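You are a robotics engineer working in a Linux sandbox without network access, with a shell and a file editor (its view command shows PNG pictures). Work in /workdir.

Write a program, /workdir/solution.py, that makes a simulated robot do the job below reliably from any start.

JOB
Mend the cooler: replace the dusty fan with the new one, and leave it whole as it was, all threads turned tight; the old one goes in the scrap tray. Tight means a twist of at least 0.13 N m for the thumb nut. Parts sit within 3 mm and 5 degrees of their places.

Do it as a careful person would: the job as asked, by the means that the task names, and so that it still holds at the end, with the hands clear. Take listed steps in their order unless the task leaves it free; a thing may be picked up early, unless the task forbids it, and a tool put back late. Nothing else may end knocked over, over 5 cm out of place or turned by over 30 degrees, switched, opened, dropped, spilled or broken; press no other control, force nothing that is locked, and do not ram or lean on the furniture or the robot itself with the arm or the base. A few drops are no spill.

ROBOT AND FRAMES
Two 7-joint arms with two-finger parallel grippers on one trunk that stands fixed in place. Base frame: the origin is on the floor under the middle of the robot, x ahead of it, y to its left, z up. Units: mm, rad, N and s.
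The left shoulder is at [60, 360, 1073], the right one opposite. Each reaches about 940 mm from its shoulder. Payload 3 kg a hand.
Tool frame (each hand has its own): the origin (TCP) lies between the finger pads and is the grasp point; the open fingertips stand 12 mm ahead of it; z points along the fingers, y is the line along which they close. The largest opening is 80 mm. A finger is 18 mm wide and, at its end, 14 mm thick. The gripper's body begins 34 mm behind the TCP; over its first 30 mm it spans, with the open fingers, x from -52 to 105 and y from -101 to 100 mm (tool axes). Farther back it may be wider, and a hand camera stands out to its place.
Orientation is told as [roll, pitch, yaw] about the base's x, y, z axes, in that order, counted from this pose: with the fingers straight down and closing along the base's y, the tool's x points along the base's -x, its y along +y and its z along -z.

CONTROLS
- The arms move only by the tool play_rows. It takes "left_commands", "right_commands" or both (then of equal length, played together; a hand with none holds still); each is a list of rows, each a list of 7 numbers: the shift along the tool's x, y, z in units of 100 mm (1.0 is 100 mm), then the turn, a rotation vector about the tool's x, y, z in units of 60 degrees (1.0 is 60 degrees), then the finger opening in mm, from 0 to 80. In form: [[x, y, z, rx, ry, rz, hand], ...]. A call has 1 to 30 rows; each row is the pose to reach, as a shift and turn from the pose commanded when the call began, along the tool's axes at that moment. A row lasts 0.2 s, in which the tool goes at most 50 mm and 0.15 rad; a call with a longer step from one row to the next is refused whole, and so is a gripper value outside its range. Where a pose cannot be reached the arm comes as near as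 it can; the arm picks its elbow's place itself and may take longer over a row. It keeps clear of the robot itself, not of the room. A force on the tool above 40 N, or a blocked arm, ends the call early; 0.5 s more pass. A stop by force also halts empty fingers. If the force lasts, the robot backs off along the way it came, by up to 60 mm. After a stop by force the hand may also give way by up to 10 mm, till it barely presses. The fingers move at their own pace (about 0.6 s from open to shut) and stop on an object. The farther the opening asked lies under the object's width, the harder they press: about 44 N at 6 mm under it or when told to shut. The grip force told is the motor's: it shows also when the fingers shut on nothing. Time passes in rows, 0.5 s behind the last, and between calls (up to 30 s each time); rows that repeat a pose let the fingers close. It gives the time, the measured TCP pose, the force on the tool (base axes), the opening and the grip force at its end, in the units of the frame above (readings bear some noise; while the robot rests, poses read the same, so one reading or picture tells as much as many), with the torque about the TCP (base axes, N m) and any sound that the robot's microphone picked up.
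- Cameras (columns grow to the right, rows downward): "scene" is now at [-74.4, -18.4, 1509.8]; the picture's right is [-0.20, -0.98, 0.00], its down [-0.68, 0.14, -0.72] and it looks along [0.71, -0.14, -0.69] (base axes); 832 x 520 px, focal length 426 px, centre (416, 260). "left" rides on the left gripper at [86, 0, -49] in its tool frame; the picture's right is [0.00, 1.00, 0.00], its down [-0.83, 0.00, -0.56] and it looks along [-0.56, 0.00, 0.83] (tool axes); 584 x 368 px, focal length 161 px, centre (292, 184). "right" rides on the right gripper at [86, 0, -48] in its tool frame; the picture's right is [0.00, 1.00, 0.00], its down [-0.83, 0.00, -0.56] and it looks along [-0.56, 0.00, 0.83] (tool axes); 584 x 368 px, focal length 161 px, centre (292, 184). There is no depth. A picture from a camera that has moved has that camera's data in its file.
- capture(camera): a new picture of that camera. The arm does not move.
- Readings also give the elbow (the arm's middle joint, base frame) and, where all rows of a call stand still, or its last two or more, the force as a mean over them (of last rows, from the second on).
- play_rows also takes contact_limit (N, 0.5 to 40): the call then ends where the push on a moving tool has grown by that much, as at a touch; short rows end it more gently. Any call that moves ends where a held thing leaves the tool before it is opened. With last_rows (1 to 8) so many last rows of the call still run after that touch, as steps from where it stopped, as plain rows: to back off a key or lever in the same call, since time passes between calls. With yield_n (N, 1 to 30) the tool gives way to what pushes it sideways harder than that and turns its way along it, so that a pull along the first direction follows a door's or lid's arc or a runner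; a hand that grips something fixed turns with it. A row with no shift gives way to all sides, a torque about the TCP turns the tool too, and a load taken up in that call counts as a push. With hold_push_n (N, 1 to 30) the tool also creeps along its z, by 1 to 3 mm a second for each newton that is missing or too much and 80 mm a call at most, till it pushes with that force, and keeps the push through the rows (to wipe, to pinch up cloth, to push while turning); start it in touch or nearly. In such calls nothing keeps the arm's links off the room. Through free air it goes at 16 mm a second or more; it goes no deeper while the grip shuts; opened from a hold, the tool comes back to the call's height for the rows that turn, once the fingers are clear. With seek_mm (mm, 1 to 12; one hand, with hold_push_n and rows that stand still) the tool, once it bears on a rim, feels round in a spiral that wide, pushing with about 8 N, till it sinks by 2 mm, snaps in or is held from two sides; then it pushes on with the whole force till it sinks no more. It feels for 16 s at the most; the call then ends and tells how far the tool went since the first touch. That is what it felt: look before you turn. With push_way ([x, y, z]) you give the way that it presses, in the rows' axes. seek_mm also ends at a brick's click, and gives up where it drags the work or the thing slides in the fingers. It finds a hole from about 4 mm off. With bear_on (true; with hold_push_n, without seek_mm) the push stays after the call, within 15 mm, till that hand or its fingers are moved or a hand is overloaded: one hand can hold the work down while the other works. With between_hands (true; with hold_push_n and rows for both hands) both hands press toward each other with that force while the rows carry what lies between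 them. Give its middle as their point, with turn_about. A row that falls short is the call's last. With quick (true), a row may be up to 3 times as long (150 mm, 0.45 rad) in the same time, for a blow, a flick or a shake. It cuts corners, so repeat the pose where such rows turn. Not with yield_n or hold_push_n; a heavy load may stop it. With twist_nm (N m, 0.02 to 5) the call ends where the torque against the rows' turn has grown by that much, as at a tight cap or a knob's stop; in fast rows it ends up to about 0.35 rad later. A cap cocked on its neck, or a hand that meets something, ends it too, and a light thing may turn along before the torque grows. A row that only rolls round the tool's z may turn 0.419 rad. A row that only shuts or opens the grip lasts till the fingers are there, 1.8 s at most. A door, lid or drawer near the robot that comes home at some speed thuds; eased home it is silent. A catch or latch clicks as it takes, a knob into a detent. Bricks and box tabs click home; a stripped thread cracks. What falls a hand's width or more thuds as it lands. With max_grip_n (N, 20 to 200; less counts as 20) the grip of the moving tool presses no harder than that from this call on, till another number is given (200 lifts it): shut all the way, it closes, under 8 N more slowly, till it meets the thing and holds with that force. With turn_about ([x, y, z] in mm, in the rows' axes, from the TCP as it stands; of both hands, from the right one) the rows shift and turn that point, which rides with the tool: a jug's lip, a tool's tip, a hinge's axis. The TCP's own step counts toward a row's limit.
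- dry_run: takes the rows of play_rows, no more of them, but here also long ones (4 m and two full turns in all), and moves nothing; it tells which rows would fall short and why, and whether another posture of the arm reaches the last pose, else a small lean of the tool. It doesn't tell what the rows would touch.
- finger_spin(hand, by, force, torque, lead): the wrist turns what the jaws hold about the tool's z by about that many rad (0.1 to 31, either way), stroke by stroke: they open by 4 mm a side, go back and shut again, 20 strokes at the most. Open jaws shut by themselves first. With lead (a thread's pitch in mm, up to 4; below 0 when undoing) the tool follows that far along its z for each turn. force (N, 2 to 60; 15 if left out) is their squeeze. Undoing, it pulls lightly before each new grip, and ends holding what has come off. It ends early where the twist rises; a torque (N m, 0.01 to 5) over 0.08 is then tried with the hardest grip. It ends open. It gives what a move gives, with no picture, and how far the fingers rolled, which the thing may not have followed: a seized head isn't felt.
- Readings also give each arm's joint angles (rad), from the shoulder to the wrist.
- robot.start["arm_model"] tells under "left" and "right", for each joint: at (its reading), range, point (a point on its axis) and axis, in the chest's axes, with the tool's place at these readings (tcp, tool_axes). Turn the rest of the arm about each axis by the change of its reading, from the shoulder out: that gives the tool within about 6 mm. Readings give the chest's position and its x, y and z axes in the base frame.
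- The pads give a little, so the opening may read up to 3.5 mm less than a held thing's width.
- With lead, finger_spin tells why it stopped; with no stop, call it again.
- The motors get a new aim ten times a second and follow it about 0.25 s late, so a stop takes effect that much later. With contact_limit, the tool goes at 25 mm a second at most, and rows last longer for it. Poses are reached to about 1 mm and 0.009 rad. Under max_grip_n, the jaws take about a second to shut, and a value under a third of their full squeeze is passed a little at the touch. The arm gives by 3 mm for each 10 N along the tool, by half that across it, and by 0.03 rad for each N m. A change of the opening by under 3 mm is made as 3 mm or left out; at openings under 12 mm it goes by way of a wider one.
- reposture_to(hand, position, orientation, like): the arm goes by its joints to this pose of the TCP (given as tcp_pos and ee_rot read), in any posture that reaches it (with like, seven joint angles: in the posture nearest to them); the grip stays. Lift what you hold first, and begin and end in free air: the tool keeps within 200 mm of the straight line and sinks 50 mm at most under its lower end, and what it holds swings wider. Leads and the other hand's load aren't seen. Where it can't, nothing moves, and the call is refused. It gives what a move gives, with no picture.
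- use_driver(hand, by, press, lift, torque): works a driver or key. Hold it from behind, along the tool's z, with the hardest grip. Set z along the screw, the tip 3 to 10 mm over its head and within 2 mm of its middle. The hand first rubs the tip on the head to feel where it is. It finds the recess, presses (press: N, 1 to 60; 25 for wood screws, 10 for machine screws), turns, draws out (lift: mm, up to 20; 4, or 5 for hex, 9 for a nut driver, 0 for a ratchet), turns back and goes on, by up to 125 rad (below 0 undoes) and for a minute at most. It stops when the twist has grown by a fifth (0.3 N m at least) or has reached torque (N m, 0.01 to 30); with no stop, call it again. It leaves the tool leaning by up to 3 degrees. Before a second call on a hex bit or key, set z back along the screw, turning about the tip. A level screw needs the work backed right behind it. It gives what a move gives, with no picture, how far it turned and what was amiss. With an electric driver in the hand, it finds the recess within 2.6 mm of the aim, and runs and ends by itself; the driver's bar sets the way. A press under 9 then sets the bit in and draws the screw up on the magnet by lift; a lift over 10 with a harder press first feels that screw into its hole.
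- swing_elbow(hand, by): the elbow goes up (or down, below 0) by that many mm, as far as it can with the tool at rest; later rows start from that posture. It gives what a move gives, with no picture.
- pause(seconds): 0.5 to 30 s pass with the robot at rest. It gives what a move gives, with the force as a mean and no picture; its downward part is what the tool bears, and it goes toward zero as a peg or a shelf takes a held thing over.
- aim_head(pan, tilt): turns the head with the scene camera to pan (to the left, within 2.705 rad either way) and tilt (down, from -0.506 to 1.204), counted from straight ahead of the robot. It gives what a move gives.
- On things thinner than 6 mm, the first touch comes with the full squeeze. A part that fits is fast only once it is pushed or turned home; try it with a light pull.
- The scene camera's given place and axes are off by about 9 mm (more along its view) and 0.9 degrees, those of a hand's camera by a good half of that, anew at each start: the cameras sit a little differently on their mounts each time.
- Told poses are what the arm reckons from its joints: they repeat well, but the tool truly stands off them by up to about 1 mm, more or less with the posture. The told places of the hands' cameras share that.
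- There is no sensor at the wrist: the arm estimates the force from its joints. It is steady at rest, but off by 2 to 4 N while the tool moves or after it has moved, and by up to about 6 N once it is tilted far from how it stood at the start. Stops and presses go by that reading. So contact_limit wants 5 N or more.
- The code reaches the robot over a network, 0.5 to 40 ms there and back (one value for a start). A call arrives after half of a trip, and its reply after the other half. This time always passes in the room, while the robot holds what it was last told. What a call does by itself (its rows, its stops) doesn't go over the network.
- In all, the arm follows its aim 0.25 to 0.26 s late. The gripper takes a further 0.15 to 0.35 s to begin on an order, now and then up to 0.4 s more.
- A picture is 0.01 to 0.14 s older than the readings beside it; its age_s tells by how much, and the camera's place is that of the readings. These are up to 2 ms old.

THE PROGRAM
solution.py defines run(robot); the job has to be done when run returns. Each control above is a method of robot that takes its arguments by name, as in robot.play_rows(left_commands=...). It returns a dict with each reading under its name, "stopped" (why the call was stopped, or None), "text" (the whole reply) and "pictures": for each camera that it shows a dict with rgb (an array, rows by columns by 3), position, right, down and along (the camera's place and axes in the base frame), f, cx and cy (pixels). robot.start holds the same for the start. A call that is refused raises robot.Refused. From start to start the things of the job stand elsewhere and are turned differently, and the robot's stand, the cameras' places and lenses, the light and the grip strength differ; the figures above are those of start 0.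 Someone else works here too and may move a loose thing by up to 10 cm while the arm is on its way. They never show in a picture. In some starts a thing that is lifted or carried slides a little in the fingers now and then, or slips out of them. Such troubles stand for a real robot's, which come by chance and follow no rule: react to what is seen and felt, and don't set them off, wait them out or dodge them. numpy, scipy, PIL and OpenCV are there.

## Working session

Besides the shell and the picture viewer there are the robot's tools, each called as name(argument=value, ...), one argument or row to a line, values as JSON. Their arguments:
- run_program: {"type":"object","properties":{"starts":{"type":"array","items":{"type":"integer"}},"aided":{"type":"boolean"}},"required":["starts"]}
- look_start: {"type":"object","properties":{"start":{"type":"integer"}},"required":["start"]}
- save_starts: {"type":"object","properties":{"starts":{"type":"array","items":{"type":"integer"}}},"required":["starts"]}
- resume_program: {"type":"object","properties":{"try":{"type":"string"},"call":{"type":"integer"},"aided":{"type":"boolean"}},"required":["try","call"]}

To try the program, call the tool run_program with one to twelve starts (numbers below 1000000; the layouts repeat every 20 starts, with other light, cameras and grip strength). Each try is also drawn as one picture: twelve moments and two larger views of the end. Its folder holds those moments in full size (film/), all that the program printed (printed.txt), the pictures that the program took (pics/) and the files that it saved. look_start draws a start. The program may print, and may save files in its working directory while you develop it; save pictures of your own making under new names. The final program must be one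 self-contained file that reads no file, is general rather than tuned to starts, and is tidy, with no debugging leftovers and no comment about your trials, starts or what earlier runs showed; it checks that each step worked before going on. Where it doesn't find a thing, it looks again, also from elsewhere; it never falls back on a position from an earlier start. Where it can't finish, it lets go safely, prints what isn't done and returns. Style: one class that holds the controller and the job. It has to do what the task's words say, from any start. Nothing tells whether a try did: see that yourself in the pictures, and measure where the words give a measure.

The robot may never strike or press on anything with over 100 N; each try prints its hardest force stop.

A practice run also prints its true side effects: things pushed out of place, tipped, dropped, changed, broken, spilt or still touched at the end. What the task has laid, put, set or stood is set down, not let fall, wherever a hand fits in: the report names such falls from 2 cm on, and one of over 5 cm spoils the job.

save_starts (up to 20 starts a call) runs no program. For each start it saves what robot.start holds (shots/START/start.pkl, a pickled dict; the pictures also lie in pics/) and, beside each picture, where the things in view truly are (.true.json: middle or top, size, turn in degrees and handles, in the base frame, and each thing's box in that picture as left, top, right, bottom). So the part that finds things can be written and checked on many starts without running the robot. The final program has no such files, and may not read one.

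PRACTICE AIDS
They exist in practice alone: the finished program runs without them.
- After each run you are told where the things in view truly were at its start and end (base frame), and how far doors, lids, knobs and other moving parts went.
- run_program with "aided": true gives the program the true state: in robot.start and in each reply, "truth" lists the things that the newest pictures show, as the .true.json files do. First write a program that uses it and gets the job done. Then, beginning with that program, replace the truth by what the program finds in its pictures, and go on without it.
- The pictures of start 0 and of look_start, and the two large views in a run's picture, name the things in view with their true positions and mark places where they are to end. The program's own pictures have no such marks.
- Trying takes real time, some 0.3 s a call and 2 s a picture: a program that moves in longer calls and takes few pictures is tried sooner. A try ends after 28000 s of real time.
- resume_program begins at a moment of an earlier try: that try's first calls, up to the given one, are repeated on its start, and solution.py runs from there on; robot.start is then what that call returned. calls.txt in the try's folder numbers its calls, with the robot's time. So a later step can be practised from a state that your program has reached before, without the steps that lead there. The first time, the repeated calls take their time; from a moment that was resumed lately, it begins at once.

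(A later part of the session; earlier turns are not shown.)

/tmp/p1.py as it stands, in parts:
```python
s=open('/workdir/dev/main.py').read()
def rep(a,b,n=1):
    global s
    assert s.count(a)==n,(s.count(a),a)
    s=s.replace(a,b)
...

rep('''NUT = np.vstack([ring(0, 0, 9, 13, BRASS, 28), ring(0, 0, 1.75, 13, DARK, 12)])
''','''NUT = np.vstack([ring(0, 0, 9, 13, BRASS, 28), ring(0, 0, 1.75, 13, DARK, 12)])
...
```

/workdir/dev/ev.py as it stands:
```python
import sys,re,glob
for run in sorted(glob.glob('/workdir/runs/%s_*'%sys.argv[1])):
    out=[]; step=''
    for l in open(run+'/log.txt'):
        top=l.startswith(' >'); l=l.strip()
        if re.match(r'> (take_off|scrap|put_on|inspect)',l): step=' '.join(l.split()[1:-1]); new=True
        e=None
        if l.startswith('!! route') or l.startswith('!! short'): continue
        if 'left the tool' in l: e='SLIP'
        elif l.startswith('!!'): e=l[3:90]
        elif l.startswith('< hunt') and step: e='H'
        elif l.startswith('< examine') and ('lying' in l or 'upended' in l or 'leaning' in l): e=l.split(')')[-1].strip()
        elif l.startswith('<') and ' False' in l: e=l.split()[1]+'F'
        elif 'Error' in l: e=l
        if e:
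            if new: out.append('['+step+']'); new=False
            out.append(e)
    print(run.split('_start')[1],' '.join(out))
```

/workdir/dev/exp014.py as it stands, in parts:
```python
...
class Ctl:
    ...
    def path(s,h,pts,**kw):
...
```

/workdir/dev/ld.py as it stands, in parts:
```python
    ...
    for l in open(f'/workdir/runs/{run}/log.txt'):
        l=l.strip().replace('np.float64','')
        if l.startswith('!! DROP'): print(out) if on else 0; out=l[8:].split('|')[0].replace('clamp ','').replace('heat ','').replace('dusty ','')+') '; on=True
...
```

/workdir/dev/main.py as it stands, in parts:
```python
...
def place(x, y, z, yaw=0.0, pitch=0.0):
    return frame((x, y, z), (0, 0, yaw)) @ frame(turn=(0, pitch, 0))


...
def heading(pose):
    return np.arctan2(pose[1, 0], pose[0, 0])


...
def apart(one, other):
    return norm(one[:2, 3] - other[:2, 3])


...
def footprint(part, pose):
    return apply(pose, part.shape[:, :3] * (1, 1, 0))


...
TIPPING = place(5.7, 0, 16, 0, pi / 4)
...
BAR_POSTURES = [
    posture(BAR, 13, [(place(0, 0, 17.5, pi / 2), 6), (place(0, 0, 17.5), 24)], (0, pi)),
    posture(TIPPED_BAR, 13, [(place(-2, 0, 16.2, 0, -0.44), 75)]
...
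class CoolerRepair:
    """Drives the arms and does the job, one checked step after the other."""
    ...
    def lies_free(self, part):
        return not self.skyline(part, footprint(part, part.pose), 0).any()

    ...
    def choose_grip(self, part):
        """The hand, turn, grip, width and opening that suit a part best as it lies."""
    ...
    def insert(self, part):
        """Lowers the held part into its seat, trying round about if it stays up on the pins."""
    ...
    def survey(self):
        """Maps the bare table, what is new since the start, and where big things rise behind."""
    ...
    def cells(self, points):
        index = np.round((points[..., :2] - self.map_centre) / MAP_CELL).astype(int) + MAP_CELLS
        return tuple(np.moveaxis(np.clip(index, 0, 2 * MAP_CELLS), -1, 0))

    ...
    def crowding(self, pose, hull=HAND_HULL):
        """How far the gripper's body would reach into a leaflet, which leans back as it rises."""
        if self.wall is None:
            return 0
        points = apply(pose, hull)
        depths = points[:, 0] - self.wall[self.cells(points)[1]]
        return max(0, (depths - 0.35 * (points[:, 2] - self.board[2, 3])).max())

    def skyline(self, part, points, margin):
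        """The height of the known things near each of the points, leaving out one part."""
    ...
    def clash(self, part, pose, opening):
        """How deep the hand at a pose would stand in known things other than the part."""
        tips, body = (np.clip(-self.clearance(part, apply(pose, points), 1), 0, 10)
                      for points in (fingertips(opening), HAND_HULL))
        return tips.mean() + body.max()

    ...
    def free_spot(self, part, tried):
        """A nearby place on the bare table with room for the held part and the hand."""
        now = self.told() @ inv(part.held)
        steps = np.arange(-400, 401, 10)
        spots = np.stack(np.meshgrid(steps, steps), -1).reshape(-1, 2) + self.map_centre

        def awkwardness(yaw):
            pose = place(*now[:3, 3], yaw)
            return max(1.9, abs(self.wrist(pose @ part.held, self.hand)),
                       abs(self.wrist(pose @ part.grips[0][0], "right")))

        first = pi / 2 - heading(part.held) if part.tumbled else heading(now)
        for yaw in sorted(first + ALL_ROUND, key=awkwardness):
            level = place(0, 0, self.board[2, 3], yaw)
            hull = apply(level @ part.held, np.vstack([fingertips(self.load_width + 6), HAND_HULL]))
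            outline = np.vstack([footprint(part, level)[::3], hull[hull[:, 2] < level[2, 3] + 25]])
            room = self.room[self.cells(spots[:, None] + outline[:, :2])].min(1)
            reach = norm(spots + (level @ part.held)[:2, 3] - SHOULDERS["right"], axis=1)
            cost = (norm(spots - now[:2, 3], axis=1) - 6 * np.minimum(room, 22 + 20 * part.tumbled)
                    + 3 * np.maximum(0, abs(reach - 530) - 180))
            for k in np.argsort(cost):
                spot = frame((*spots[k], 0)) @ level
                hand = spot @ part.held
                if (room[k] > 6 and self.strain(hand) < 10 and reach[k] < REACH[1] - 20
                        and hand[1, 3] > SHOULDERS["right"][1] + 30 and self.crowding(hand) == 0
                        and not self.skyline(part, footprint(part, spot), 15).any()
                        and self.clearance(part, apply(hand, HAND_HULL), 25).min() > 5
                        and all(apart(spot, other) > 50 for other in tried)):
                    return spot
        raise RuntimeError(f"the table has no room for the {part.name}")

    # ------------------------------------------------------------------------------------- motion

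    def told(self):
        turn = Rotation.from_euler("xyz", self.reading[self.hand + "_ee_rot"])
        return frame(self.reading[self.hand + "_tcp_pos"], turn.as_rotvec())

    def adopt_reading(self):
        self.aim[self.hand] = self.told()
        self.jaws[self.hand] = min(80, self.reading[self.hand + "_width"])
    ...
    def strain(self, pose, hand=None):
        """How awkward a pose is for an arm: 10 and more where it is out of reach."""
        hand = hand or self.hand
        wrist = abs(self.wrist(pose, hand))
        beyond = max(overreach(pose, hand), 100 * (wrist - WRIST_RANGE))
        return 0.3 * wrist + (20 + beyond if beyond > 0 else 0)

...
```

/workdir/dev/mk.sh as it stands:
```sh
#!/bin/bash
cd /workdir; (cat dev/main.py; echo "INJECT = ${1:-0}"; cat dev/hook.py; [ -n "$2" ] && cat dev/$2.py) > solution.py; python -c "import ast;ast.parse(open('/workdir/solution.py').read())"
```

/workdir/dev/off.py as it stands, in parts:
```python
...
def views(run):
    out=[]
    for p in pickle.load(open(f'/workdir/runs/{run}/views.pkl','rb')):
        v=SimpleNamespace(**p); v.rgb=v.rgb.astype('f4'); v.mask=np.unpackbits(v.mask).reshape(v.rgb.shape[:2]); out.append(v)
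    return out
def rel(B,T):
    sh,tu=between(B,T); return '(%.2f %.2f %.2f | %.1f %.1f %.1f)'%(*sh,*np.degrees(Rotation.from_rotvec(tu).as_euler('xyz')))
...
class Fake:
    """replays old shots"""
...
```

View /workdir/runs/036_start138/film.png

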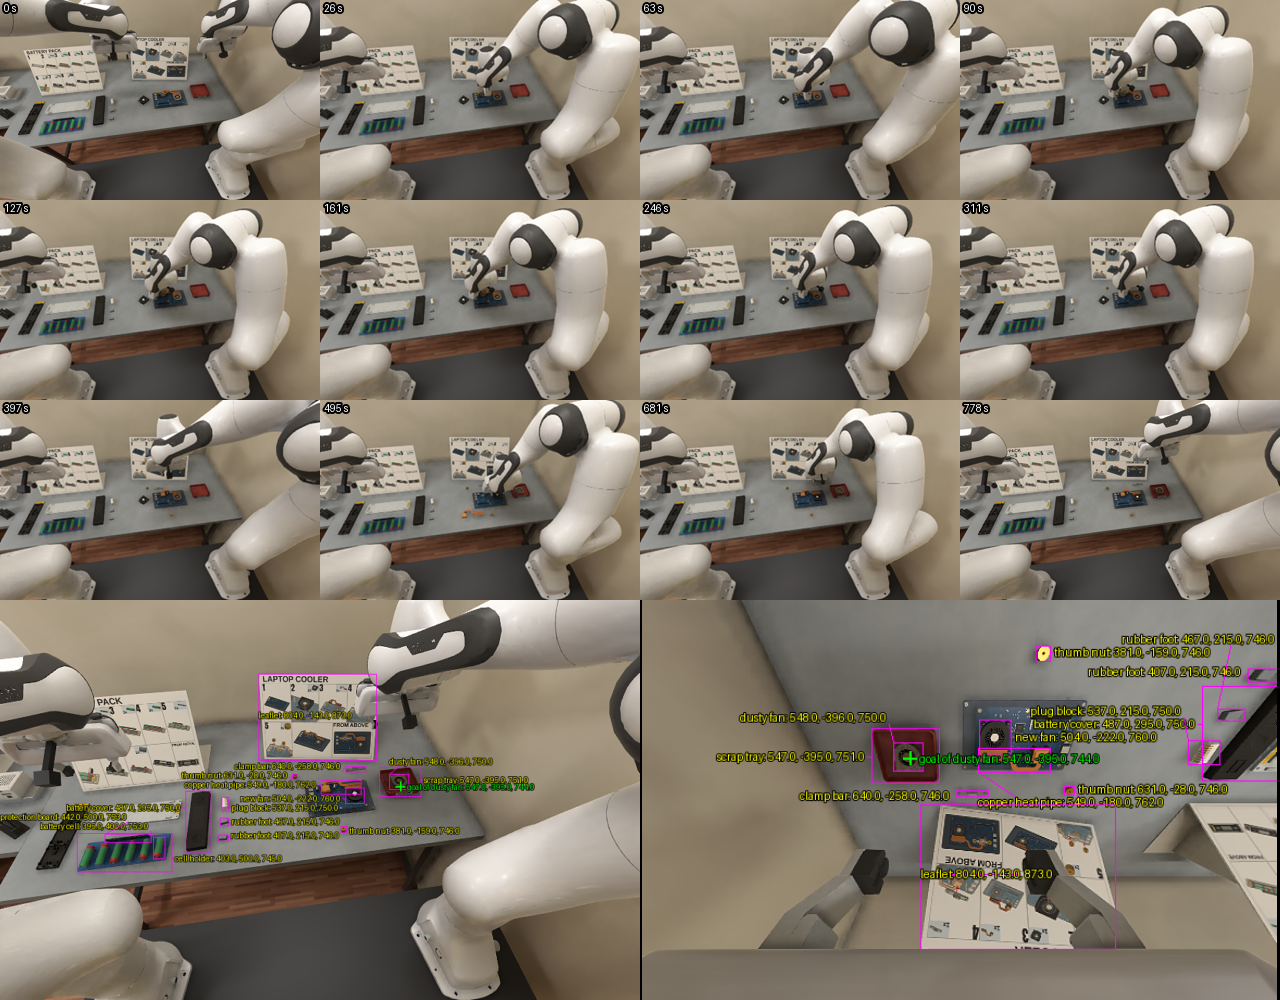

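```bash
cd /workdir; cat > /tmp/p11.py <<'EOF'
exec(open('/tmp/p1.py').read().split("rep('''NUT =")[0])
rep('''(place(0, 0, 17.5), 24)]''','''(place(0, 0, 17.5), 22)]''')
rep('''                        and all(apart(spot, other) > 50 for other in tried)):
                    return spot
        raise RuntimeError(f"the table has no room for the {part.name}")
''','''                        and all(apart(spot, other) > 50 for other in tried)
                        and (part.held is TIPPING or self.handy(part, spot))):
                    return spot
        raise RuntimeError(f"the table has no room for the {part.name}")

    def handy(self, part, spot):
        """Whether the right hand can take a part from a spot by its main grip."""
        grip, width = part.grips[0]
        return any(self.strain(pose, "right") < 10 and self.crowding(pose) == 0
                   and self.clash(part, pose, min(width + 16, 80)) == 0
                   for pose in (spot @ place(0, 0, 0, turn) @ grip for turn in part.turns))
''')
open('/workdir/dev/main.py','w').write(s)
EOF
python /tmp/p11.py
cat > dev/plan_test.py <<'EOF'
import sys,time; sys.path.insert(0,'/workdir/dev')
from off import *
from multiprocessing import Pool
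def ctl(V, first, v):
    c=CoolerRepair(Fake()); c.board=v.board; c.hand='right'
    for w in (first,v):
        c.look_from=lambda *a,w=w: w; c.survey()
    for t in c.things: t.pose=v.poses[t.name]
    return c
def job(run):
    V=views(run); rng=np.random.default_rng(abs(hash(run))%1000)
    S=[v for v in V if v.width<20 and abs(v.told[2,3]-v.board[2,3]-260)<3]
    out=[]; n=0; steps=collections.Counter(); worst=0
    for v in S[1:]:
        if v.poses['new fan'] is None: continue
        c=ctl(V,S[0],v)
        cand=[p for p in c.things if p is not c.tray and c.lies_free(p) and not (p is c.old_fan)]
        if not cand: continue
        # the part that is fitted next, or any loose one
        for part in cand:
            home=part.pose.copy()
            for k in range(4):
                a,r=rng.uniform(0,2*pi),rng.uniform(30,100)
                pose=place(home[0,3]+r*np.cos(a),home[1,3]+r*np.sin(a),c.board[2,3],heading(home)+rng.uniform(-.5,.5)*(k%2))
                fp=footprint(part,pose)
                if c.skyline(part,fp,4).any() or (fp[:,0]-c.wall[c.cells(fp)[1]]).max()>-3: continue
                own=norm(fp[:,None,:2]-footprint(part,home)[None,:,:2],axis=2).min(1)<25
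                if (c.room[c.cells(fp)][~own]<1).any(): continue
                part.pose=pose; n+=1; log=[]
                try:
                    for it in range(4):
                        hand,turn,grip,width,gap=c.choose_grip(part)
                        hp=part.pose@place(0,0,0,turn)@grip
                        bad=dict(strain=c.strain(hp,hand)>10 and round(c.strain(hp,hand)),crowd=round(c.crowding(hp),1),clash=round(c.clash(part,hp,gap),1))
                        bad={a:b for a,b in bad.items() if b}
                        log.append((rel(c.board,part.pose),hand,width,gap,bad))
                        if hand=='right' and width==part.grips[0][1]: break
                        c.hand=hand; part.pose=part.pose@place(0,0,0,turn); part.held=grip; c.load_width=width; c.told=lambda hp=hp: hp
                        t=time.time(); part.pose=c.free_spot(part,[]); worst=max(worst,time.time()-t); c.hand='right'
                    else: log.append('LOOP')
                except RuntimeError as e: log.append(str(e)); c.hand='right'
                steps[len(log)]+=1
                if len(log)>2 or any(isinstance(l,str) or l[4] for l in log): out.append((part.name,log))
                part.pose=home
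    return run,n,dict(steps),round(worst,1),out
import collections
if __name__=='__main__':
    with Pool(4) as p:
        for run,n,steps,worst,out in p.imap(job,sys.argv[1:]):
            print(run,n,steps,'worst',worst)
            for o in out[:int(__import__('os').environ.get('N',4))]: print('    ',o)
            if len(out)>4: print('     ...',len(out))
EOF
nproc; time python dev/plan_test.py $(ls runs | grep ^036_) 2>&1 | sed 's/np.float64//g' | cut -c1-260
```

```text
2
036_start120 48 {1: 43, 2: 5} worst 0.1
     ('new fan', [('(17.59 150.61 0.00 | 0.0 0.0 -112.4)', 'left', 54, 70, {'strain': 27}), ('(-170.23 149.74 0.00 | 0.0 0.0 -22.4)', 'right', 54, 70, {})])
036_start121 53 {1: 53} worst 0
     ('left thumb nut', [('(97.96 114.46 0.00 | 0.0 0.0 -23.3)', 'right', 18, 34, {'crowd': (12.2)})])
     ('left thumb nut', [('(105.53 86.56 0.00 | 0.0 0.0 0.0)', 'right', 18, 34, {'crowd': (14.1)})])
036_start123 51 {1: 50, 2: 1} worst 0.0
036_start127 80 {2: 10, 1: 70} worst 0.1
     ('clamp bar', [('(160.32 139.11 0.00 | 0.0 0.0 18.6)', 'left', 6, 22, {'crowd': (0.4)}), ('(149.69 130.36 0.00 | 0.0 0.0 -116.4)', 'right', 6, 22, {})])
     ('clamp bar', [('(170.96 117.43 0.00 | 0.0 0.0 -27.7)', 'right', 22, 38, {'crowd': (32.1)}), ('(139.62 160.33 0.00 | 0.0 0.0 -27.7)', 'right', 6, 22, {})])
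036_start130 53 {1: 53} worst 0
     ('left thumb nut', [('(60.08 174.30 0.00 | 0.0 0.0 -0.1)', 'right', 18, 34, {'crowd': (4.7)})])
     ('left thumb nut', [('(56.56 179.11 0.00 | 0.0 0.0 -16.8)', 'right', 18, 34, {'crowd': (6.2)})])
     ('left thumb nut', [('(51.80 92.08 0.00 | 0.0 0.0 -16.8)', 'right', 18, 34, {'crowd': (4.4)})])
     ('left thumb nut', [('(57.25 143.34 0.00 | 0.0 0.0 -0.1)', 'right', 18, 34, {'crowd': (5.0)})])
036_start131 67 {1: 67} worst 0
036_start134 63 {1: 55, 2: 8} worst 0.2
     ('clamp bar', [('(126.41 65.60 0.00 | 0.0 0.0 24.1)', 'right', 22, 38, {'crowd': (8.6)}), ('(80.01 19.95 0.00 | 0.0 0.0 24.1)', 'right', 6, 22, {})])
036_start137 70 {2: 7, 1: 63} worst 0.1
036_start138 48 {1: 45, 2: 3} worst 0.1
     ('left thumb nut', [('(157.93 50.06 0.00 | 0.0 0.0 -0.1)', 'right', 18, 34, {'crowd': (18.5)})])
     ('left thumb nut', [('(152.33 53.98 0.00 | 0.0 0.0 -2.8)', 'right', 18, 34, {'crowd': (11.6)})])
     ('clamp bar', [('(146.64 26.38 0.00 | 0.0 0.0 -27.7)', 'right', 22, 38, {'crowd': (18.6)}), ('(80.04 29.90 0.00 | 0.0 0.0 -27.7)', 'right', 6, 22, {})])
     ('left thumb nut', [('(148.53 52.89 0.00 | 0.0 0.0 -0.1)', 'right', 18, 34, {'crowd': (9.1)})])
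     ... 5
036_start142 57 {1: 57} worst 0
036_start148 63 {1: 54, 2: 9} worst 0.0
036_start159 63 {1: 55, 2: 8} worst 0.0
     ('new fan', [('(77.76 136.70 0.00 | 0.0 0.0 -158.6)', 'right', 54, 70, {'crowd': (15.5)})])
     ('new fan', [('(156.73 132.50 0.00 | 0.0 0.0 -175.1)', 'left', 58, 74, {'crowd': (49.6)}), ('(69.88 140.06 0.00 | 0.0 0.0 94.9)', 'right', 54, 70, {})])
     ('new fan', [('(257.97 186.73 0.00 | 0.0 0.0 -158.6)', 'left', 58, 74, {'strain': 23}), ('(69.86 170.06 0.00 | 0.0 0.0 111.4)', 'right', 54, 70, {})])
     ('left thumb nut', [('(71.88 65.28 0.00 | 0.0 0.0 -0.1)', 'right', 18, 34, {'crowd': (1.5)})])
     ... 7
real	0m28.874s
user	0m52.585s
sys	0m2.556s
```

```bash
cd /workdir; cat > /tmp/p12.py <<'EOF'
exec(open('/tmp/p1.py').read().split("rep('''NUT =")[0])
rep('''        spots = np.stack(np.meshgrid(steps, steps), -1).reshape(-1, 2) + self.map_centre
''','''        spots = np.stack(np.meshgrid(steps, steps), -1).reshape(-1, 2) + self.map_centre
        cramped = np.maximum(0, spots[:, 0] + 140 - self.wall[self.cells(spots)[1]])
''')
rep('''                    + 3 * np.maximum(0, abs(reach - 530) - 180))''','''                    + 3 * np.maximum(0, abs(reach - 530) - 180) + cramped)''')
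open('/workdir/dev/main.py','w').write(s)
EOF
python /tmp/p12.py; N=0 python dev/plan_test.py 036_start138 036_start159 036_start127 036_start134; dev/mk.sh 0
```

```text
036_start138 59 {1: 55, 2: 4} worst 0.1
     ... 5
036_start159 64 {1: 53, 2: 11} worst 0.1
     ... 7
036_start127 73 {1: 61, 2: 12} worst 0.1
036_start134 54 {2: 11, 1: 43} worst 0.1
```

run_program(
  starts=[138,124,125,126,129,132,133,135,136,139,141,147],
  aided=true,
)

```text
start 138: the program ran to its end; ended at 1271 s after 538 calls; force stops 0; side effects: none; picture: runs/037_start138/film.png
truly, at the start (base frame, mm): new fan middle [525.0, 8.0, 746.0], turned -138.0 degrees; copper heat pipe middle [548.0, -181.0, 762.0], turned -90.0 degrees; clamp bar middle [540.0, -128.0, 777.0], turned -90.0 degrees; thumb nut middle [540.0, -98.0, 781.0], turned -90.0 degrees; thumb nut middle [540.0, -158.0, 781.0], turned -90.0 degrees; dusty fan middle [504.0, -222.0, 760.0], turned -90.0 degrees; scrap tray top [547.0, -395.0, 744.0], turned -90.0 degrees; scrap tray middle [547.0, -395.0, 751.0], turned -90.0 degrees; plug block middle [537.0, 215.0, 750.0], turned -82.0 degrees; rubber foot middle [467.0, 215.0, 746.0], turned -81.0 degrees; rubber foot middle [407.0, 215.0, 746.0], turned -95.0 degrees; battery cover middle [487.0, 295.0, 750.0], turned 2.0 degrees; leaflet middle [804.0, -143.0, 873.0], turned -99.0 degrees
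truly, at the end (base frame, mm): new fan middle [504.0, -222.0, 760.0], turned -90.0 degrees; copper heat pipe middle [548.0, -181.0, 762.0], turned -90.0 degrees; clamp bar middle [541.0, -128.0, 777.0], turned -90.0 degrees; thumb nut middle [540.0, -98.0, 781.0], turned 66.0 degrees; thumb nut middle [540.0, -158.0, 781.0], turned 49.0 degrees; dusty fan middle [548.0, -396.0, 750.0], turned -89.0 degrees; scrap tray top [547.0, -395.0, 744.0], turned -90.0 degrees; scrap tray middle [547.0, -395.0, 751.0], turned -90.0 degrees; battery cell middle [395.0, 400.0, 753.0], turned -180.0 degrees; protection board middle [442.0, 500.0, 753.0], turned -90.0 degrees; cell holder middle [403.0, 500.0, 745.0], turned -90.0 degrees; battery cover middle [487.0, 295.0, 750.0], turned 2.0 degrees; rubber foot middle [407.0, 215.0, 746.0], turned -95.0 degrees; rubber foot middle [467.0, 215.0, 746.0], turned -81.0 degrees; leaflet middle [804.0, -143.0, 873.0], turned -99.0 degrees; plug block middle [537.0, 215.0, 750.0], turned -82.0 degrees
Done: the cooler has its new fan and the dusty one lies in the scrap tray.

start 124: the program ran to its end; ended at 1015 s after 477 calls; force stops 0; side effects: none; picture: runs/037_start124/film.png
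truly, at the start (base frame, mm): new fan middle [542.0, 84.0, 746.0], turned 156.0 degrees; copper heat pipe middle [548.0, -131.0, 762.0], turned -90.0 degrees; clamp bar middle [540.0, -78.0, 777.0], turned -90.0 degrees; thumb nut middle [540.0, -48.0, 781.0], turned -90.0 degrees; thumb nut middle [540.0, -108.0, 781.0], turned -90.0 degrees; dusty fan middle [504.0, -172.0, 760.0], turned -90.0 degrees; scrap tray top [547.0, -345.0, 744.0], turned -90.0 degrees; scrap tray middle [547.0, -345.0, 751.0], turned -90.0 degrees; rubber foot middle [467.0, 265.0, 746.0], turned -81.0 degrees; plug block middle [537.0, 265.0, 750.0], turned -82.0 degrees; rubber foot middle [407.0, 265.0, 746.0], turned -95.0 degrees; battery cover middle [487.0, 345.0, 750.0], turned 2.0 degrees; leaflet middle [819.0, -125.0, 873.0], turned -84.0 degrees
truly, at the end (base frame, mm): new fan middle [504.0, -172.0, 760.0], turned -90.0 degrees; copper heat pipe middle [548.0, -131.0, 762.0], turned -90.0 degrees; clamp bar middle [540.0, -77.0, 777.0], turned -90.0 degrees; thumb nut middle [540.0, -48.0, 781.0], turned 71.0 degrees; thumb nut middle [540.0, -108.0, 781.0], turned 69.0 degrees; dusty fan middle [548.0, -346.0, 750.0], turned -90.0 degrees; scrap tray top [547.0, -345.0, 744.0], turned -90.0 degrees; scrap tray middle [547.0, -345.0, 751.0], turned -90.0 degrees; battery cell middle [395.0, 450.0, 753.0], turned 180.0 degrees; battery cover middle [487.0, 345.0, 750.0], turned 2.0 degrees; rubber foot middle [407.0, 265.0, 746.0], turned -95.0 degrees; protection board middle [442.0, 550.0, 753.0], turned -90.0 degrees; rubber foot middle [467.0, 265.0, 746.0], turned -81.0 degrees; cell holder middle [403.0, 550.0, 745.0], turned -90.0 degrees; plug block middle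 [537.0, 265.0, 750.0], turned -82.0 degrees; leaflet middle [819.0, -125.0, 873.0], turned -84.0 degrees
Stopped: the new fan is out of its place. Not done: check the whole.

start 125: the program ran to its end; ended at 1158 s after 516 calls; force stops 0; side effects: none; picture: runs/037_start125/film.png
truly, at the start (base frame, mm): new fan middle [553.0, 84.0, 746.0], turned -162.0 degrees; copper heat pipe middle [598.0, -181.0, 762.0], turned -90.0 degrees; clamp bar middle [590.0, -128.0, 777.0], turned -90.0 degrees; thumb nut middle [590.0, -98.0, 781.0], turned -90.0 degrees; thumb nut middle [590.0, -158.0, 781.0], turned -90.0 degrees; dusty fan middle [554.0, -222.0, 760.0], turned -90.0 degrees; scrap tray top [597.0, -395.0, 744.0], turned -90.0 degrees; scrap tray middle [597.0, -395.0, 751.0], turned -90.0 degrees; plug block middle [587.0, 215.0, 750.0], turned -82.0 degrees; rubber foot middle [517.0, 215.0, 746.0], turned -81.0 degrees; rubber foot middle [457.0, 215.0, 746.0], turned -95.0 degrees; battery cover middle [537.0, 295.0, 750.0], turned 2.0 degrees; battery cell middle [445.0, 400.0, 753.0], turned -180.0 degrees
truly, at the end (base frame, mm): new fan middle [554.0, -222.0, 760.0], turned -90.0 degrees; copper heat pipe middle [599.0, -181.0, 762.0], turned -90.0 degrees; clamp bar middle [591.0, -128.0, 777.0], turned -90.0 degrees; thumb nut middle [590.0, -98.0, 781.0], turned 68.0 degrees; thumb nut middle [590.0, -158.0, 781.0], turned 134.0 degrees; dusty fan middle [598.0, -395.0, 750.0], turned -89.0 degrees; scrap tray top [597.0, -395.0, 744.0], turned -90.0 degrees; battery cell middle [445.0, 400.0, 753.0], turned -180.0 degrees; scrap tray middle [597.0, -395.0, 751.0], turned -90.0 degrees; protection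 board middle [492.0, 500.0, 753.0], turned -90.0 degrees; cell holder middle [453.0, 500.0, 745.0], turned -90.0 degrees; battery cover middle [537.0, 295.0, 750.0], turned 2.0 degrees; rubber foot middle [457.0, 215.0, 746.0], turned -95.0 degrees; rubber foot middle [517.0, 215.0, 746.0], turned -81.0 degrees; plug block middle [587.0, 215.0, 750.0], turned -82.0 degrees
Done: the cooler has its new fan and the dusty one lies in the scrap tray.

start 126: the program ran to its end; ended at 1055 s after 500 calls; force stops 0; side effects: none; picture: runs/037_start126/film.png
truly, at the start (base frame, mm): new fan middle [495.0, 115.0, 746.0], turned -76.0 degrees; copper heat pipe middle [598.0, -131.0, 762.0], turned -90.0 degrees; clamp bar middle [590.0, -78.0, 777.0], turned -90.0 degrees; thumb nut middle [590.0, -48.0, 781.0], turned -90.0 degrees; thumb nut middle [590.0, -108.0, 781.0], turned -90.0 degrees; dusty fan middle [554.0, -172.0, 760.0], turned -90.0 degrees; scrap tray top [597.0, -345.0, 744.0], turned -90.0 degrees; plug block middle [587.0, 265.0, 750.0], turned -82.0 degrees; scrap tray middle [597.0, -345.0, 751.0], turned -90.0 degrees; rubber foot middle [517.0, 265.0, 746.0], turned -81.0 degrees; battery cover middle [537.0, 345.0, 750.0], turned 2.0 degrees; rubber foot middle [457.0, 265.0, 746.0], turned -95.0 degrees; leaflet middle [832.0, -111.0, 873.0], turned -84.0 degrees; battery cell middle [445.0, 450.0, 753.0], turned 180.0 degrees; leaflet middle [816.0, 550.0, 873.0], turned -90.0 degrees
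truly, at the end (base frame, mm): new fan middle [554.0, -172.0, 760.0], turned -90.0 degrees; copper heat pipe middle [598.0, -131.0, 762.0], turned -90.0 degrees; clamp bar middle [590.0, -78.0, 777.0], turned -90.0 degrees; thumb nut middle [590.0, -48.0, 781.0], turned 56.0 degrees; thumb nut middle [590.0, -108.0, 781.0], turned 43.0 degrees; dusty fan middle [597.0, -346.0, 750.0], turned -89.0 degrees; scrap tray top [597.0, -345.0, 744.0], turned -90.0 degrees; scrap tray middle [597.0, -345.0, 751.0], turned -90.0 degrees; battery cell middle [445.0, 450.0, 753.0], turned 180.0 degrees; battery cover middle [537.0, 345.0, 750.0], turned 2.0 degrees; rubber foot middle [457.0, 265.0, 746.0], turned -95.0 degrees; protection board middle [492.0, 550.0, 753.0], turned -90.0 degrees; cell holder middle [453.0, 550.0, 745.0], turned -90.0 degrees; rubber foot middle [517.0, 265.0, 746.0], turned -81.0 degrees; plug block middle [587.0, 265.0, 750.0], turned -82.0 degrees; leaflet middle [832.0, -111.0, 873.0], turned -84.0 degrees
Done: the cooler has its new fan and the dusty one lies in the scrap tray.

start 129: the program ran to its end; ended at 1220 s after 529 calls; force stops 0; side effects: none; picture: runs/037_start129/film.png
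truly, at the start (base frame, mm): new fan middle [566.0, 160.0, 746.0], turned 110.0 degrees; copper heat pipe middle [598.0, -131.0, 762.0], turned -90.0 degrees; clamp bar middle [590.0, -78.0, 777.0], turned -90.0 degrees; thumb nut middle [590.0, -48.0, 781.0], turned -90.0 degrees; thumb nut middle [590.0, -108.0, 781.0], turned -90.0 degrees; dusty fan middle [554.0, -172.0, 760.0], turned -90.0 degrees; scrap tray top [597.0, -345.0, 744.0], turned -90.0 degrees; scrap tray middle [597.0, -345.0, 751.0], turned -90.0 degrees; leaflet middle [792.0, -128.0, 873.0], turned -86.0 degrees; rubber foot middle [457.0, 265.0, 746.0], turned -95.0 degrees; rubber foot middle [517.0, 265.0, 746.0], turned -81.0 degrees; plug block middle [587.0, 265.0, 750.0], turned -82.0 degrees
truly, at the end (base frame, mm): new fan middle [554.0, -172.0, 760.0], turned -90.0 degrees; copper heat pipe middle [598.0, -131.0, 762.0], turned -90.0 degrees; clamp bar middle [591.0, -77.0, 777.0], turned -90.0 degrees; thumb nut middle [590.0, -48.0, 781.0], turned 43.0 degrees; thumb nut middle [590.0, -108.0, 781.0], turned 48.0 degrees; dusty fan middle [597.0, -345.0, 750.0], turned -90.0 degrees; scrap tray top [597.0, -345.0, 744.0], turned -90.0 degrees; scrap tray middle [597.0, -345.0, 751.0], turned -90.0 degrees; battery cell middle [445.0, 450.0, 753.0], turned -180.0 degrees; battery cover middle [537.0, 345.0, 750.0], turned 2.0 degrees; rubber foot middle [457.0, 265.0, 746.0], turned -95.0 degrees; protection board middle [492.0, 550.0, 753.0], turned -90.0 degrees; cell holder middle [453.0, 550.0, 745.0], turned -90.0 degrees; rubber foot middle [517.0, 265.0, 746.0], turned -81.0 degrees; leaflet middle [792.0, -128.0, 873.0], turned -86.0 degrees; plug block middle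 [587.0, 265.0, 750.0], turned -82.0 degrees
Done: the cooler has its new fan and the dusty one lies in the scrap tray.

start 132: the program ran to its end; ended at 966 s after 488 calls; force stops 0; side effects: none; picture: runs/037_start132/film.png
truly, at the start (base frame, mm): new fan middle [650.0, 72.0, 746.0], turned 109.0 degrees; copper heat pipe middle [548.0, -131.0, 762.0], turned -90.0 degrees; clamp bar middle [540.0, -78.0, 777.0], turned -90.0 degrees; thumb nut middle [540.0, -48.0, 781.0], turned -90.0 degrees; thumb nut middle [540.0, -108.0, 781.0], turned -90.0 degrees; dusty fan middle [504.0, -172.0, 760.0], turned -90.0 degrees; scrap tray top [547.0, -345.0, 744.0], turned -90.0 degrees; scrap tray middle [547.0, -345.0, 751.0], turned -90.0 degrees; rubber foot middle [407.0, 265.0, 746.0], turned -95.0 degrees; rubber foot middle [467.0, 265.0, 746.0], turned -81.0 degrees; plug block middle [537.0, 265.0, 750.0], turned -82.0 degrees; leaflet middle [827.0, -243.0, 873.0], turned -97.0 degrees; battery cover middle [487.0, 345.0, 750.0], turned 2.0 degrees
truly, at the end (base frame, mm): new fan middle [504.0, -172.0, 760.0], turned -90.0 degrees; copper heat pipe middle [548.0, -130.0, 762.0], turned -90.0 degrees; clamp bar middle [540.0, -77.0, 777.0], turned -90.0 degrees; thumb nut middle [540.0, -48.0, 781.0], turned 58.0 degrees; thumb nut middle [540.0, -108.0, 781.0], turned 40.0 degrees; dusty fan middle [546.0, -346.0, 750.0], turned -90.0 degrees; scrap tray top [547.0, -345.0, 744.0], turned -90.0 degrees; scrap tray middle [547.0, -345.0, 751.0], turned -90.0 degrees; battery cell middle [395.0, 450.0, 753.0], turned -180.0 degrees; battery cover middle [487.0, 345.0, 750.0], turned 2.0 degrees; rubber foot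 middle [407.0, 265.0, 746.0], turned -95.0 degrees; protection board middle [442.0, 550.0, 753.0], turned -90.0 degrees; rubber foot middle [467.0, 265.0, 746.0], turned -81.0 degrees; cell holder middle [403.0, 550.0, 745.0], turned -90.0 degrees; plug block middle [537.0, 265.0, 750.0], turned -82.0 degrees; leaflet middle [827.0, -243.0, 873.0], turned -97.0 degrees
Done: the cooler has its new fan and the dusty one lies in the scrap tray.

start 133: the program ran to its end; ended at 963 s after 506 calls; force stops 0; side effects: none; picture: runs/037_start133/film.png
truly, at the start (base frame, mm): new fan middle [580.0, -202.0, 746.0], turned -143.0 degrees; copper heat pipe middle [498.0, -131.0, 762.0], turned -90.0 degrees; clamp bar middle [490.0, -78.0, 777.0], turned -90.0 degrees; thumb nut middle [490.0, -48.0, 781.0], turned -90.0 degrees; thumb nut middle [490.0, -108.0, 781.0], turned -90.0 degrees; dusty fan middle [454.0, -172.0, 760.0], turned -90.0 degrees; scrap tray top [497.0, -345.0, 744.0], turned -90.0 degrees; scrap tray middle [497.0, -345.0, 751.0], turned -90.0 degrees; leaflet middle [755.0, -259.0, 873.0], turned -87.0 degrees; plug block middle [487.0, 265.0, 750.0], turned -82.0 degrees; rubber foot middle [417.0, 265.0, 746.0], turned -81.0 degrees
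truly, at the end (base frame, mm): new fan middle [454.0, -172.0, 760.0], turned -90.0 degrees; copper heat pipe middle [498.0, -131.0, 762.0], turned -90.0 degrees; clamp bar middle [490.0, -78.0, 777.0], turned -90.0 degrees; thumb nut middle [490.0, -48.0, 781.0], turned 69.0 degrees; thumb nut middle [490.0, -108.0, 781.0], turned 55.0 degrees; dusty fan middle [498.0, -345.0, 750.0], turned -90.0 degrees; scrap tray top [497.0, -345.0, 744.0], turned -90.0 degrees; scrap tray middle [497.0, -345.0, 751.0], turned -90.0 degrees; battery cover middle [437.0, 345.0, 750.0], turned 2.0 degrees; battery cell middle [345.0, 450.0, 753.0], turned -180.0 degrees; leaflet middle [755.0, -259.0, 873.0], turned -87.0 degrees; protection board middle [392.0, 550.0, 753.0], turned -90.0 degrees; rubber foot middle [417.0, 265.0, 746.0], turned -81.0 degrees; rubber foot middle [357.0, 265.0, 746.0], turned -95.0 degrees; plug block middle [487.0, 265.0, 750.0], turned -82.0 degrees; cell holder middle [353.0, 550.0, 745.0], turned -90.0 degrees
Done: the cooler has its new fan and the dusty one lies in the scrap tray.

start 135: the program ran to its end; ended at 926 s after 480 calls; force stops 0; side effects: none; picture: runs/037_start135/film.png
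truly, at the start (base frame, mm): new fan middle [623.0, -145.0, 746.0], turned 102.0 degrees; copper heat pipe middle [548.0, -181.0, 762.0], turned -90.0 degrees; clamp bar middle [540.0, -128.0, 777.0], turned -90.0 degrees; thumb nut middle [540.0, -98.0, 781.0], turned -90.0 degrees; thumb nut middle [540.0, -158.0, 781.0], turned -90.0 degrees; dusty fan middle [504.0, -222.0, 760.0], turned -90.0 degrees; scrap tray top [547.0, -395.0, 744.0], turned -90.0 degrees; scrap tray middle [547.0, -395.0, 751.0], turned -90.0 degrees; plug block middle [537.0, 215.0, 750.0], turned -82.0 degrees; rubber foot middle [467.0, 215.0, 746.0], turned -81.0 degrees; leaflet middle [834.0, -293.0, 873.0], turned -97.0 degrees; rubber foot middle [407.0, 215.0, 746.0], turned -95.0 degrees; battery cover middle [487.0, 295.0, 750.0], turned 2.0 degrees
truly, at the end (base frame, mm): new fan middle [504.0, -222.0, 760.0], turned -90.0 degrees; copper heat pipe middle [549.0, -180.0, 762.0], turned -90.0 degrees; clamp bar middle [540.0, -127.0, 777.0], turned -90.0 degrees; thumb nut middle [540.0, -98.0, 781.0], turned 56.0 degrees; thumb nut middle [540.0, -158.0, 781.0], turned 79.0 degrees; dusty fan middle [547.0, -396.0, 750.0], turned -90.0 degrees; scrap tray top [547.0, -395.0, 744.0], turned -90.0 degrees; scrap tray middle [547.0, -395.0, 751.0], turned -90.0 degrees; battery cell middle [395.0, 400.0, 753.0], turned -180.0 degrees; protection board middle [442.0, 500.0, 753.0], turned -90.0 degrees; cell holder middle [403.0, 500.0, 745.0], turned -90.0 degrees; battery cover middle [487.0, 295.0, 750.0], turned 2.0 degrees; rubber foot middle [407.0, 215.0, 746.0], turned -95.0 degrees; rubber foot middle [467.0, 215.0, 746.0], turned -81.0 degrees; leaflet middle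 [834.0, -293.0, 873.0], turned -97.0 degrees; plug block middle [537.0, 215.0, 750.0], turned -82.0 degrees
Done: the cooler has its new fan and the dusty one lies in the scrap tray.

start 136: the program ran to its end; ended at 932 s after 484 calls; force stops 0; side effects: none; picture: runs/037_start136/film.png
truly, at the start (base frame, mm): new fan middle [601.0, 78.0, 746.0], turned -48.0 degrees; copper heat pipe middle [648.0, -181.0, 762.0], turned -90.0 degrees; clamp bar middle [640.0, -128.0, 777.0], turned -90.0 degrees; thumb nut middle [640.0, -98.0, 781.0], turned -90.0 degrees; thumb nut middle [640.0, -158.0, 781.0], turned -90.0 degrees; dusty fan middle [604.0, -222.0, 760.0], turned -90.0 degrees; scrap tray top [647.0, -395.0, 744.0], turned -90.0 degrees; plug block middle [637.0, 215.0, 750.0], turned -82.0 degrees; rubber foot middle [567.0, 215.0, 746.0], turned -81.0 degrees; rubber foot middle [507.0, 215.0, 746.0], turned -95.0 degrees; scrap tray middle [647.0, -395.0, 751.0], turned -90.0 degrees; battery cover middle [587.0, 295.0, 750.0], turned 2.0 degrees; leaflet middle [875.0, -227.0, 873.0], turned -89.0 degrees
truly, at the end (base frame, mm): new fan middle [604.0, -222.0, 760.0], turned -90.0 degrees; copper heat pipe middle [648.0, -181.0, 762.0], turned -90.0 degrees; clamp bar middle [640.0, -129.0, 777.0], turned -90.0 degrees; thumb nut middle [640.0, -98.0, 781.0], turned 57.0 degrees; thumb nut middle [640.0, -158.0, 781.0], turned 66.0 degrees; dusty fan middle [648.0, -395.0, 750.0], turned -90.0 degrees; scrap tray top [647.0, -395.0, 744.0], turned -90.0 degrees; battery cell middle [495.0, 400.0, 753.0], turned 180.0 degrees; scrap tray middle [647.0, -395.0, 751.0], turned -90.0 degrees; cell holder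 middle [503.0, 500.0, 745.0], turned -90.0 degrees; protection board middle [542.0, 500.0, 753.0], turned -90.0 degrees; battery cover middle [587.0, 295.0, 750.0], turned 2.0 degrees; rubber foot middle [507.0, 215.0, 746.0], turned -95.0 degrees; rubber foot middle [567.0, 215.0, 746.0], turned -81.0 degrees; leaflet middle [875.0, -227.0, 873.0], turned -89.0 degrees; plug block middle [637.0, 215.0, 750.0], turned -82.0 degrees
Done: the cooler has its new fan and the dusty one lies in the scrap tray.

start 139: the program ran to its end; ended at 967 s after 481 calls; force stops 0; side effects: none; picture: runs/037_start139/film.png
truly, at the start (base frame, mm): new fan middle [698.0, 60.0, 746.0], turned 24.0 degrees; copper heat pipe middle [548.0, -181.0, 762.0], turned -90.0 degrees; clamp bar middle [540.0, -128.0, 777.0], turned -90.0 degrees; thumb nut middle [540.0, -98.0, 781.0], turned -90.0 degrees; thumb nut middle [540.0, -158.0, 781.0], turned -90.0 degrees; dusty fan middle [504.0, -222.0, 760.0], turned -90.0 degrees; scrap tray top [547.0, -395.0, 744.0], turned -90.0 degrees; scrap tray middle [547.0, -395.0, 751.0], turned -90.0 degrees; plug block middle [537.0, 215.0, 750.0], turned -82.0 degrees; rubber foot middle [467.0, 215.0, 746.0], turned -81.0 degrees; leaflet middle [759.0, -262.0, 873.0], turned -83.0 degrees; battery cover middle [487.0, 295.0, 750.0], turned 2.0 degrees; rubber foot middle [407.0, 215.0, 746.0], turned -95.0 degrees
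truly, at the end (base frame, mm): new fan middle [504.0, -222.0, 760.0], turned -90.0 degrees; copper heat pipe middle [549.0, -181.0, 762.0], turned -90.0 degrees; clamp bar middle [540.0, -127.0, 777.0], turned -90.0 degrees; thumb nut middle [540.0, -98.0, 781.0], turned 55.0 degrees; thumb nut middle [540.0, -158.0, 781.0], turned 60.0 degrees; dusty fan middle [548.0, -397.0, 750.0], turned -89.0 degrees; scrap tray top [547.0, -395.0, 744.0], turned -90.0 degrees; scrap tray middle [547.0, -395.0, 751.0], turned -90.0 degrees; battery cell middle [395.0, 400.0, 753.0], turned -180.0 degrees; leaflet middle [759.0, -262.0, 873.0], turned -83.0 degrees; protection board middle [442.0, 500.0, 753.0], turned -90.0 degrees; cell holder middle [403.0, 500.0, 745.0], turned -90.0 degrees; battery cover middle [487.0, 295.0, 750.0], turned 2.0 degrees; rubber foot middle [407.0, 215.0, 746.0], turned -95.0 degrees; rubber foot middle [467.0, 215.0, 746.0], turned -81.0 degrees; plug block middle [537.0, 215.0, 750.0], turned -82.0 degrees
Done: the cooler has its new fan and the dusty one lies in the scrap tray.

start 141: the program ran to its end; ended at 957 s after 489 calls; force stops 0; side effects: none; picture: runs/037_start141/film.png
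truly, at the start (base frame, mm): new fan middle [463.0, 60.0, 746.0], turned -150.0 degrees; copper heat pipe middle [548.0, -131.0, 762.0], turned -90.0 degrees; clamp bar middle [540.0, -78.0, 777.0], turned -90.0 degrees; thumb nut middle [540.0, -48.0, 781.0], turned -90.0 degrees; thumb nut middle [540.0, -108.0, 781.0], turned -90.0 degrees; dusty fan middle [504.0, -172.0, 760.0], turned -90.0 degrees; scrap tray top [547.0, -345.0, 744.0], turned -90.0 degrees; scrap tray middle [547.0, -345.0, 751.0], turned -90.0 degrees; rubber foot middle [467.0, 265.0, 746.0], turned -81.0 degrees; plug block middle [537.0, 265.0, 750.0], turned -82.0 degrees; rubber foot middle [407.0, 265.0, 746.0], turned -95.0 degrees; leaflet middle [766.0, -172.0, 873.0], turned -88.0 degrees; battery cover middle [487.0, 345.0, 750.0], turned 2.0 degrees
truly, at the end (base frame, mm): new fan middle [504.0, -171.0, 760.0], turned -90.0 degrees; copper heat pipe middle [548.0, -130.0, 762.0], turned -90.0 degrees; clamp bar middle [540.0, -77.0, 777.0], turned -90.0 degrees; thumb nut middle [540.0, -48.0, 781.0], turned 53.0 degrees; thumb nut middle [540.0, -108.0, 781.0], turned 120.0 degrees; dusty fan middle [563.0, -319.0, 750.0], turned -87.0 degrees; scrap tray top [547.0, -345.0, 744.0], turned -90.0 degrees; scrap tray middle [547.0, -345.0, 751.0], turned -90.0 degrees; battery cell middle [395.0, 450.0, 753.0], turned -180.0 degrees; battery cover middle [487.0, 345.0, 750.0], turned 2.0 degrees; rubber foot middle [407.0, 265.0, 746.0], turned -95.0 degrees; protection board middle [442.0, 550.0, 753.0], turned -90.0 degrees; leaflet middle [766.0, -172.0, 873.0], turned -88.0 degrees; rubber foot middle [467.0, 265.0, 746.0], turned -81.0 degrees; cell holder middle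 [403.0, 550.0, 745.0], turned -90.0 degrees; plug block middle [537.0, 265.0, 750.0], turned -82.0 degrees
Done: the cooler has its new fan and the dusty one lies in the scrap tray.

start 147: the program ran to its end; ended at 1173 s after 577 calls; force stops 0; side effects: none; picture: runs/037_start147/film.png
truly, at the start (base frame, mm): new fan middle [583.0, 162.0, 746.0], turned -35.0 degrees; copper heat pipe middle [548.0, -131.0, 762.0], turned -90.0 degrees; clamp bar middle [540.0, -78.0, 777.0], turned -90.0 degrees; thumb nut middle [540.0, -48.0, 781.0], turned -90.0 degrees; thumb nut middle [540.0, -108.0, 781.0], turned -90.0 degrees; dusty fan middle [504.0, -172.0, 760.0], turned -90.0 degrees; scrap tray top [547.0, -345.0, 744.0], turned -90.0 degrees; plug block middle [537.0, 265.0, 750.0], turned -82.0 degrees; scrap tray middle [547.0, -345.0, 751.0], turned -90.0 degrees; leaflet middle [758.0, -242.0, 873.0], turned -98.0 degrees; rubber foot middle [467.0, 265.0, 746.0], turned -81.0 degrees; battery cover middle [487.0, 345.0, 750.0], turned 2.0 degrees; rubber foot middle [407.0, 265.0, 746.0], turned -95.0 degrees
truly, at the end (base frame, mm): new fan middle [504.0, -172.0, 760.0], turned -90.0 degrees; copper heat pipe middle [548.0, -131.0, 762.0], turned -90.0 degrees; clamp bar middle [541.0, -78.0, 777.0], turned -90.0 degrees; thumb nut middle [540.0, -48.0, 781.0], turned 50.0 degrees; thumb nut middle [540.0, -108.0, 781.0], turned 137.0 degrees; dusty fan middle [548.0, -345.0, 750.0], turned -90.0 degrees; scrap tray top [547.0, -345.0, 744.0], turned -90.0 degrees; scrap tray middle [547.0, -345.0, 751.0], turned -90.0 degrees; battery cell middle [395.0, 450.0, 753.0], turned 180.0 degrees; leaflet middle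 [758.0, -242.0, 873.0], turned -98.0 degrees; battery cover middle [487.0, 345.0, 750.0], turned 2.0 degrees; rubber foot middle [407.0, 265.0, 746.0], turned -95.0 degrees; protection board middle [442.0, 550.0, 753.0], turned -90.0 degrees; rubber foot middle [467.0, 265.0, 746.0], turned -81.0 degrees; cell holder middle [403.0, 550.0, 745.0], turned -90.0 degrees; plug block middle [537.0, 265.0, 750.0], turned -82.0 degrees
Done: the cooler has its new fan and the dusty one lies in the scrap tray.
```

```bash
cd /workdir; python dev/ev.py 037; awk '/> inspect/{n++} n>=1' runs/037_start124/log.txt | cut -c1-180 | tail -22; grep calibrate runs/037_start124/log.txt; echo; grep -h "< locate" -B0 runs/03[267]_*/log.txt | grep -E "\(-3[4-8]\.[0-9] -9[2-6]\.[0-9] 1[0-9]" | sed -E 's/.*\(-3[4-8]\.[0-9] -9[2-6]\.[0-9] ([0-9.]+) .*/\1/' | sort -n | awk '{printf "%s ",$1}'
```

```text
124 
125 
126 
129 
132 
133 
135 
136 
138 
139 
141 [scrap dusty fan] H
147 [put_on right thumb nut] H H
     < examine_nut (0.1 -30.1 34.1 | 0.0 -0.0 -0.0) 0.95 up
   < locate  ('(0.1 -30.1 34.1 | 0.0 -0.0 -0.0)', [([0.1, 30.1, 40.0], 161.0, 0), ([0.1, -29.9, 40.0], 159.0, 0)])
   > locate heat pipe t=999
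     fit [83, 84] (0.6 -0.3 14.4 | 0.7 1.2 -1.1) q 0.73 
     fit [83, 84] (0.7 -0.3 14.4 | 0.7 0.9 -1.0) q 0.71 
   < locate  ('(0.6 -0.3 14.4 | 0.7 1.2 -1.1)', [([8.1, -52.9, 21.0], 0.0, 0)])
   > locate new fan t=1003
     swing (37, -255.9) -> (1, -289.8) None tcp moved [ 0.2 -0.9 -0.7] dt 1.3
     fit [85, 86] (-36.1 -94.5 13.9 | -0.0 0.3 0.1) q 0.58 
     fit [85, 86] (-36.2 -94.5 13.9 | 0.0 0.4 -0.3) q 0.59 
     fit [85, 86] (-35.7 -94.6 12.1 | 0.4 0.2 89.7) q 0.39 
     fit [85, 86] (-35.8 -94.5 13.7 | -0.0 -0.2 -174.4) q 0.36 
     fit [85, 86] (-35.5 -94.3 11.5 | -0.2 0.3 -88.1) q 0.33 
     fit [85, 86] (-36.9 -94.4 13.3 | 0.3 5.1 0.2) q 0.69 
     fit [85, 86] (-36.8 -94.4 13.3 | 0.3 5.1 0.2) q 0.68 
     fit [85, 86] (-36.8 -94.4 13.3 | 0.3 5.1 0.1) q 0.68 
     fit [85, 86] (-38.5 -94.3 12.7 | 1.9 12.9 3.9) q 0.38 
     fit [85, 86] (-36.9 -94.4 13.3 | 0.3 5.1 0.2) q 0.68 
     fit [85, 86] (-36.9 -94.4 13.3 | 0.3 5.1 0.1) q 0.68 
   < locate  ('(-36.9 -94.4 13.3 | 0.3 5.1 0.2)', [([-35.9, -93.9, 19.0], 0.0, 0)])
 > withdraw t=1011
 END t 1015.4 cpu 9.409510498 calls 477 pics 87 elbow y -372.1
 > calibrate t=12
 < calibrate  (array([539.87, -78.11, 741.04]), np.float64(-0.0011), array([-0.58, -5.67, 10.42]), array([ 0.28, -0.78, -0.61]))

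13.3 13.3 13.4 13.5 13.6 13.6 13.6 13.6 13.6 13.6 13.6 13.6 13.6 13.6 13.6 13.6 13.7 13.7 13.7 13.7 13.7 13.7 13.8 13.8 13.8 13.8 13.8 13.8 13.8 13.8 13.8 13.8 13.8 13.8 13.8 13.8 13.8 13.8 13.8 13.8 13.8 13.8 13.8 13.8 13.8 13.8 13.9 13.9 13.9 13.9 13.9 13.9 13.9 13.9 13.9 13.9 13.9 13.9 13.9 13.9 13.9 13.9 13.9 13.9 14.0 14.0 14.0 14.0 14.0 14.0 14.0 14.0 14.0 14.0 14.0 14.0 14.0 14.0 14.0 14.0 14.0 14.0 14.0 14.1 14.1 14.1 14.1 14.1 14.1 14.1 14.1 14.1 14.1 14.2 14.2 14.2 14.2 14.2 14.2 14.2 14.3 14.3 14.3 14.3 14.3 14.5 14.5 
```

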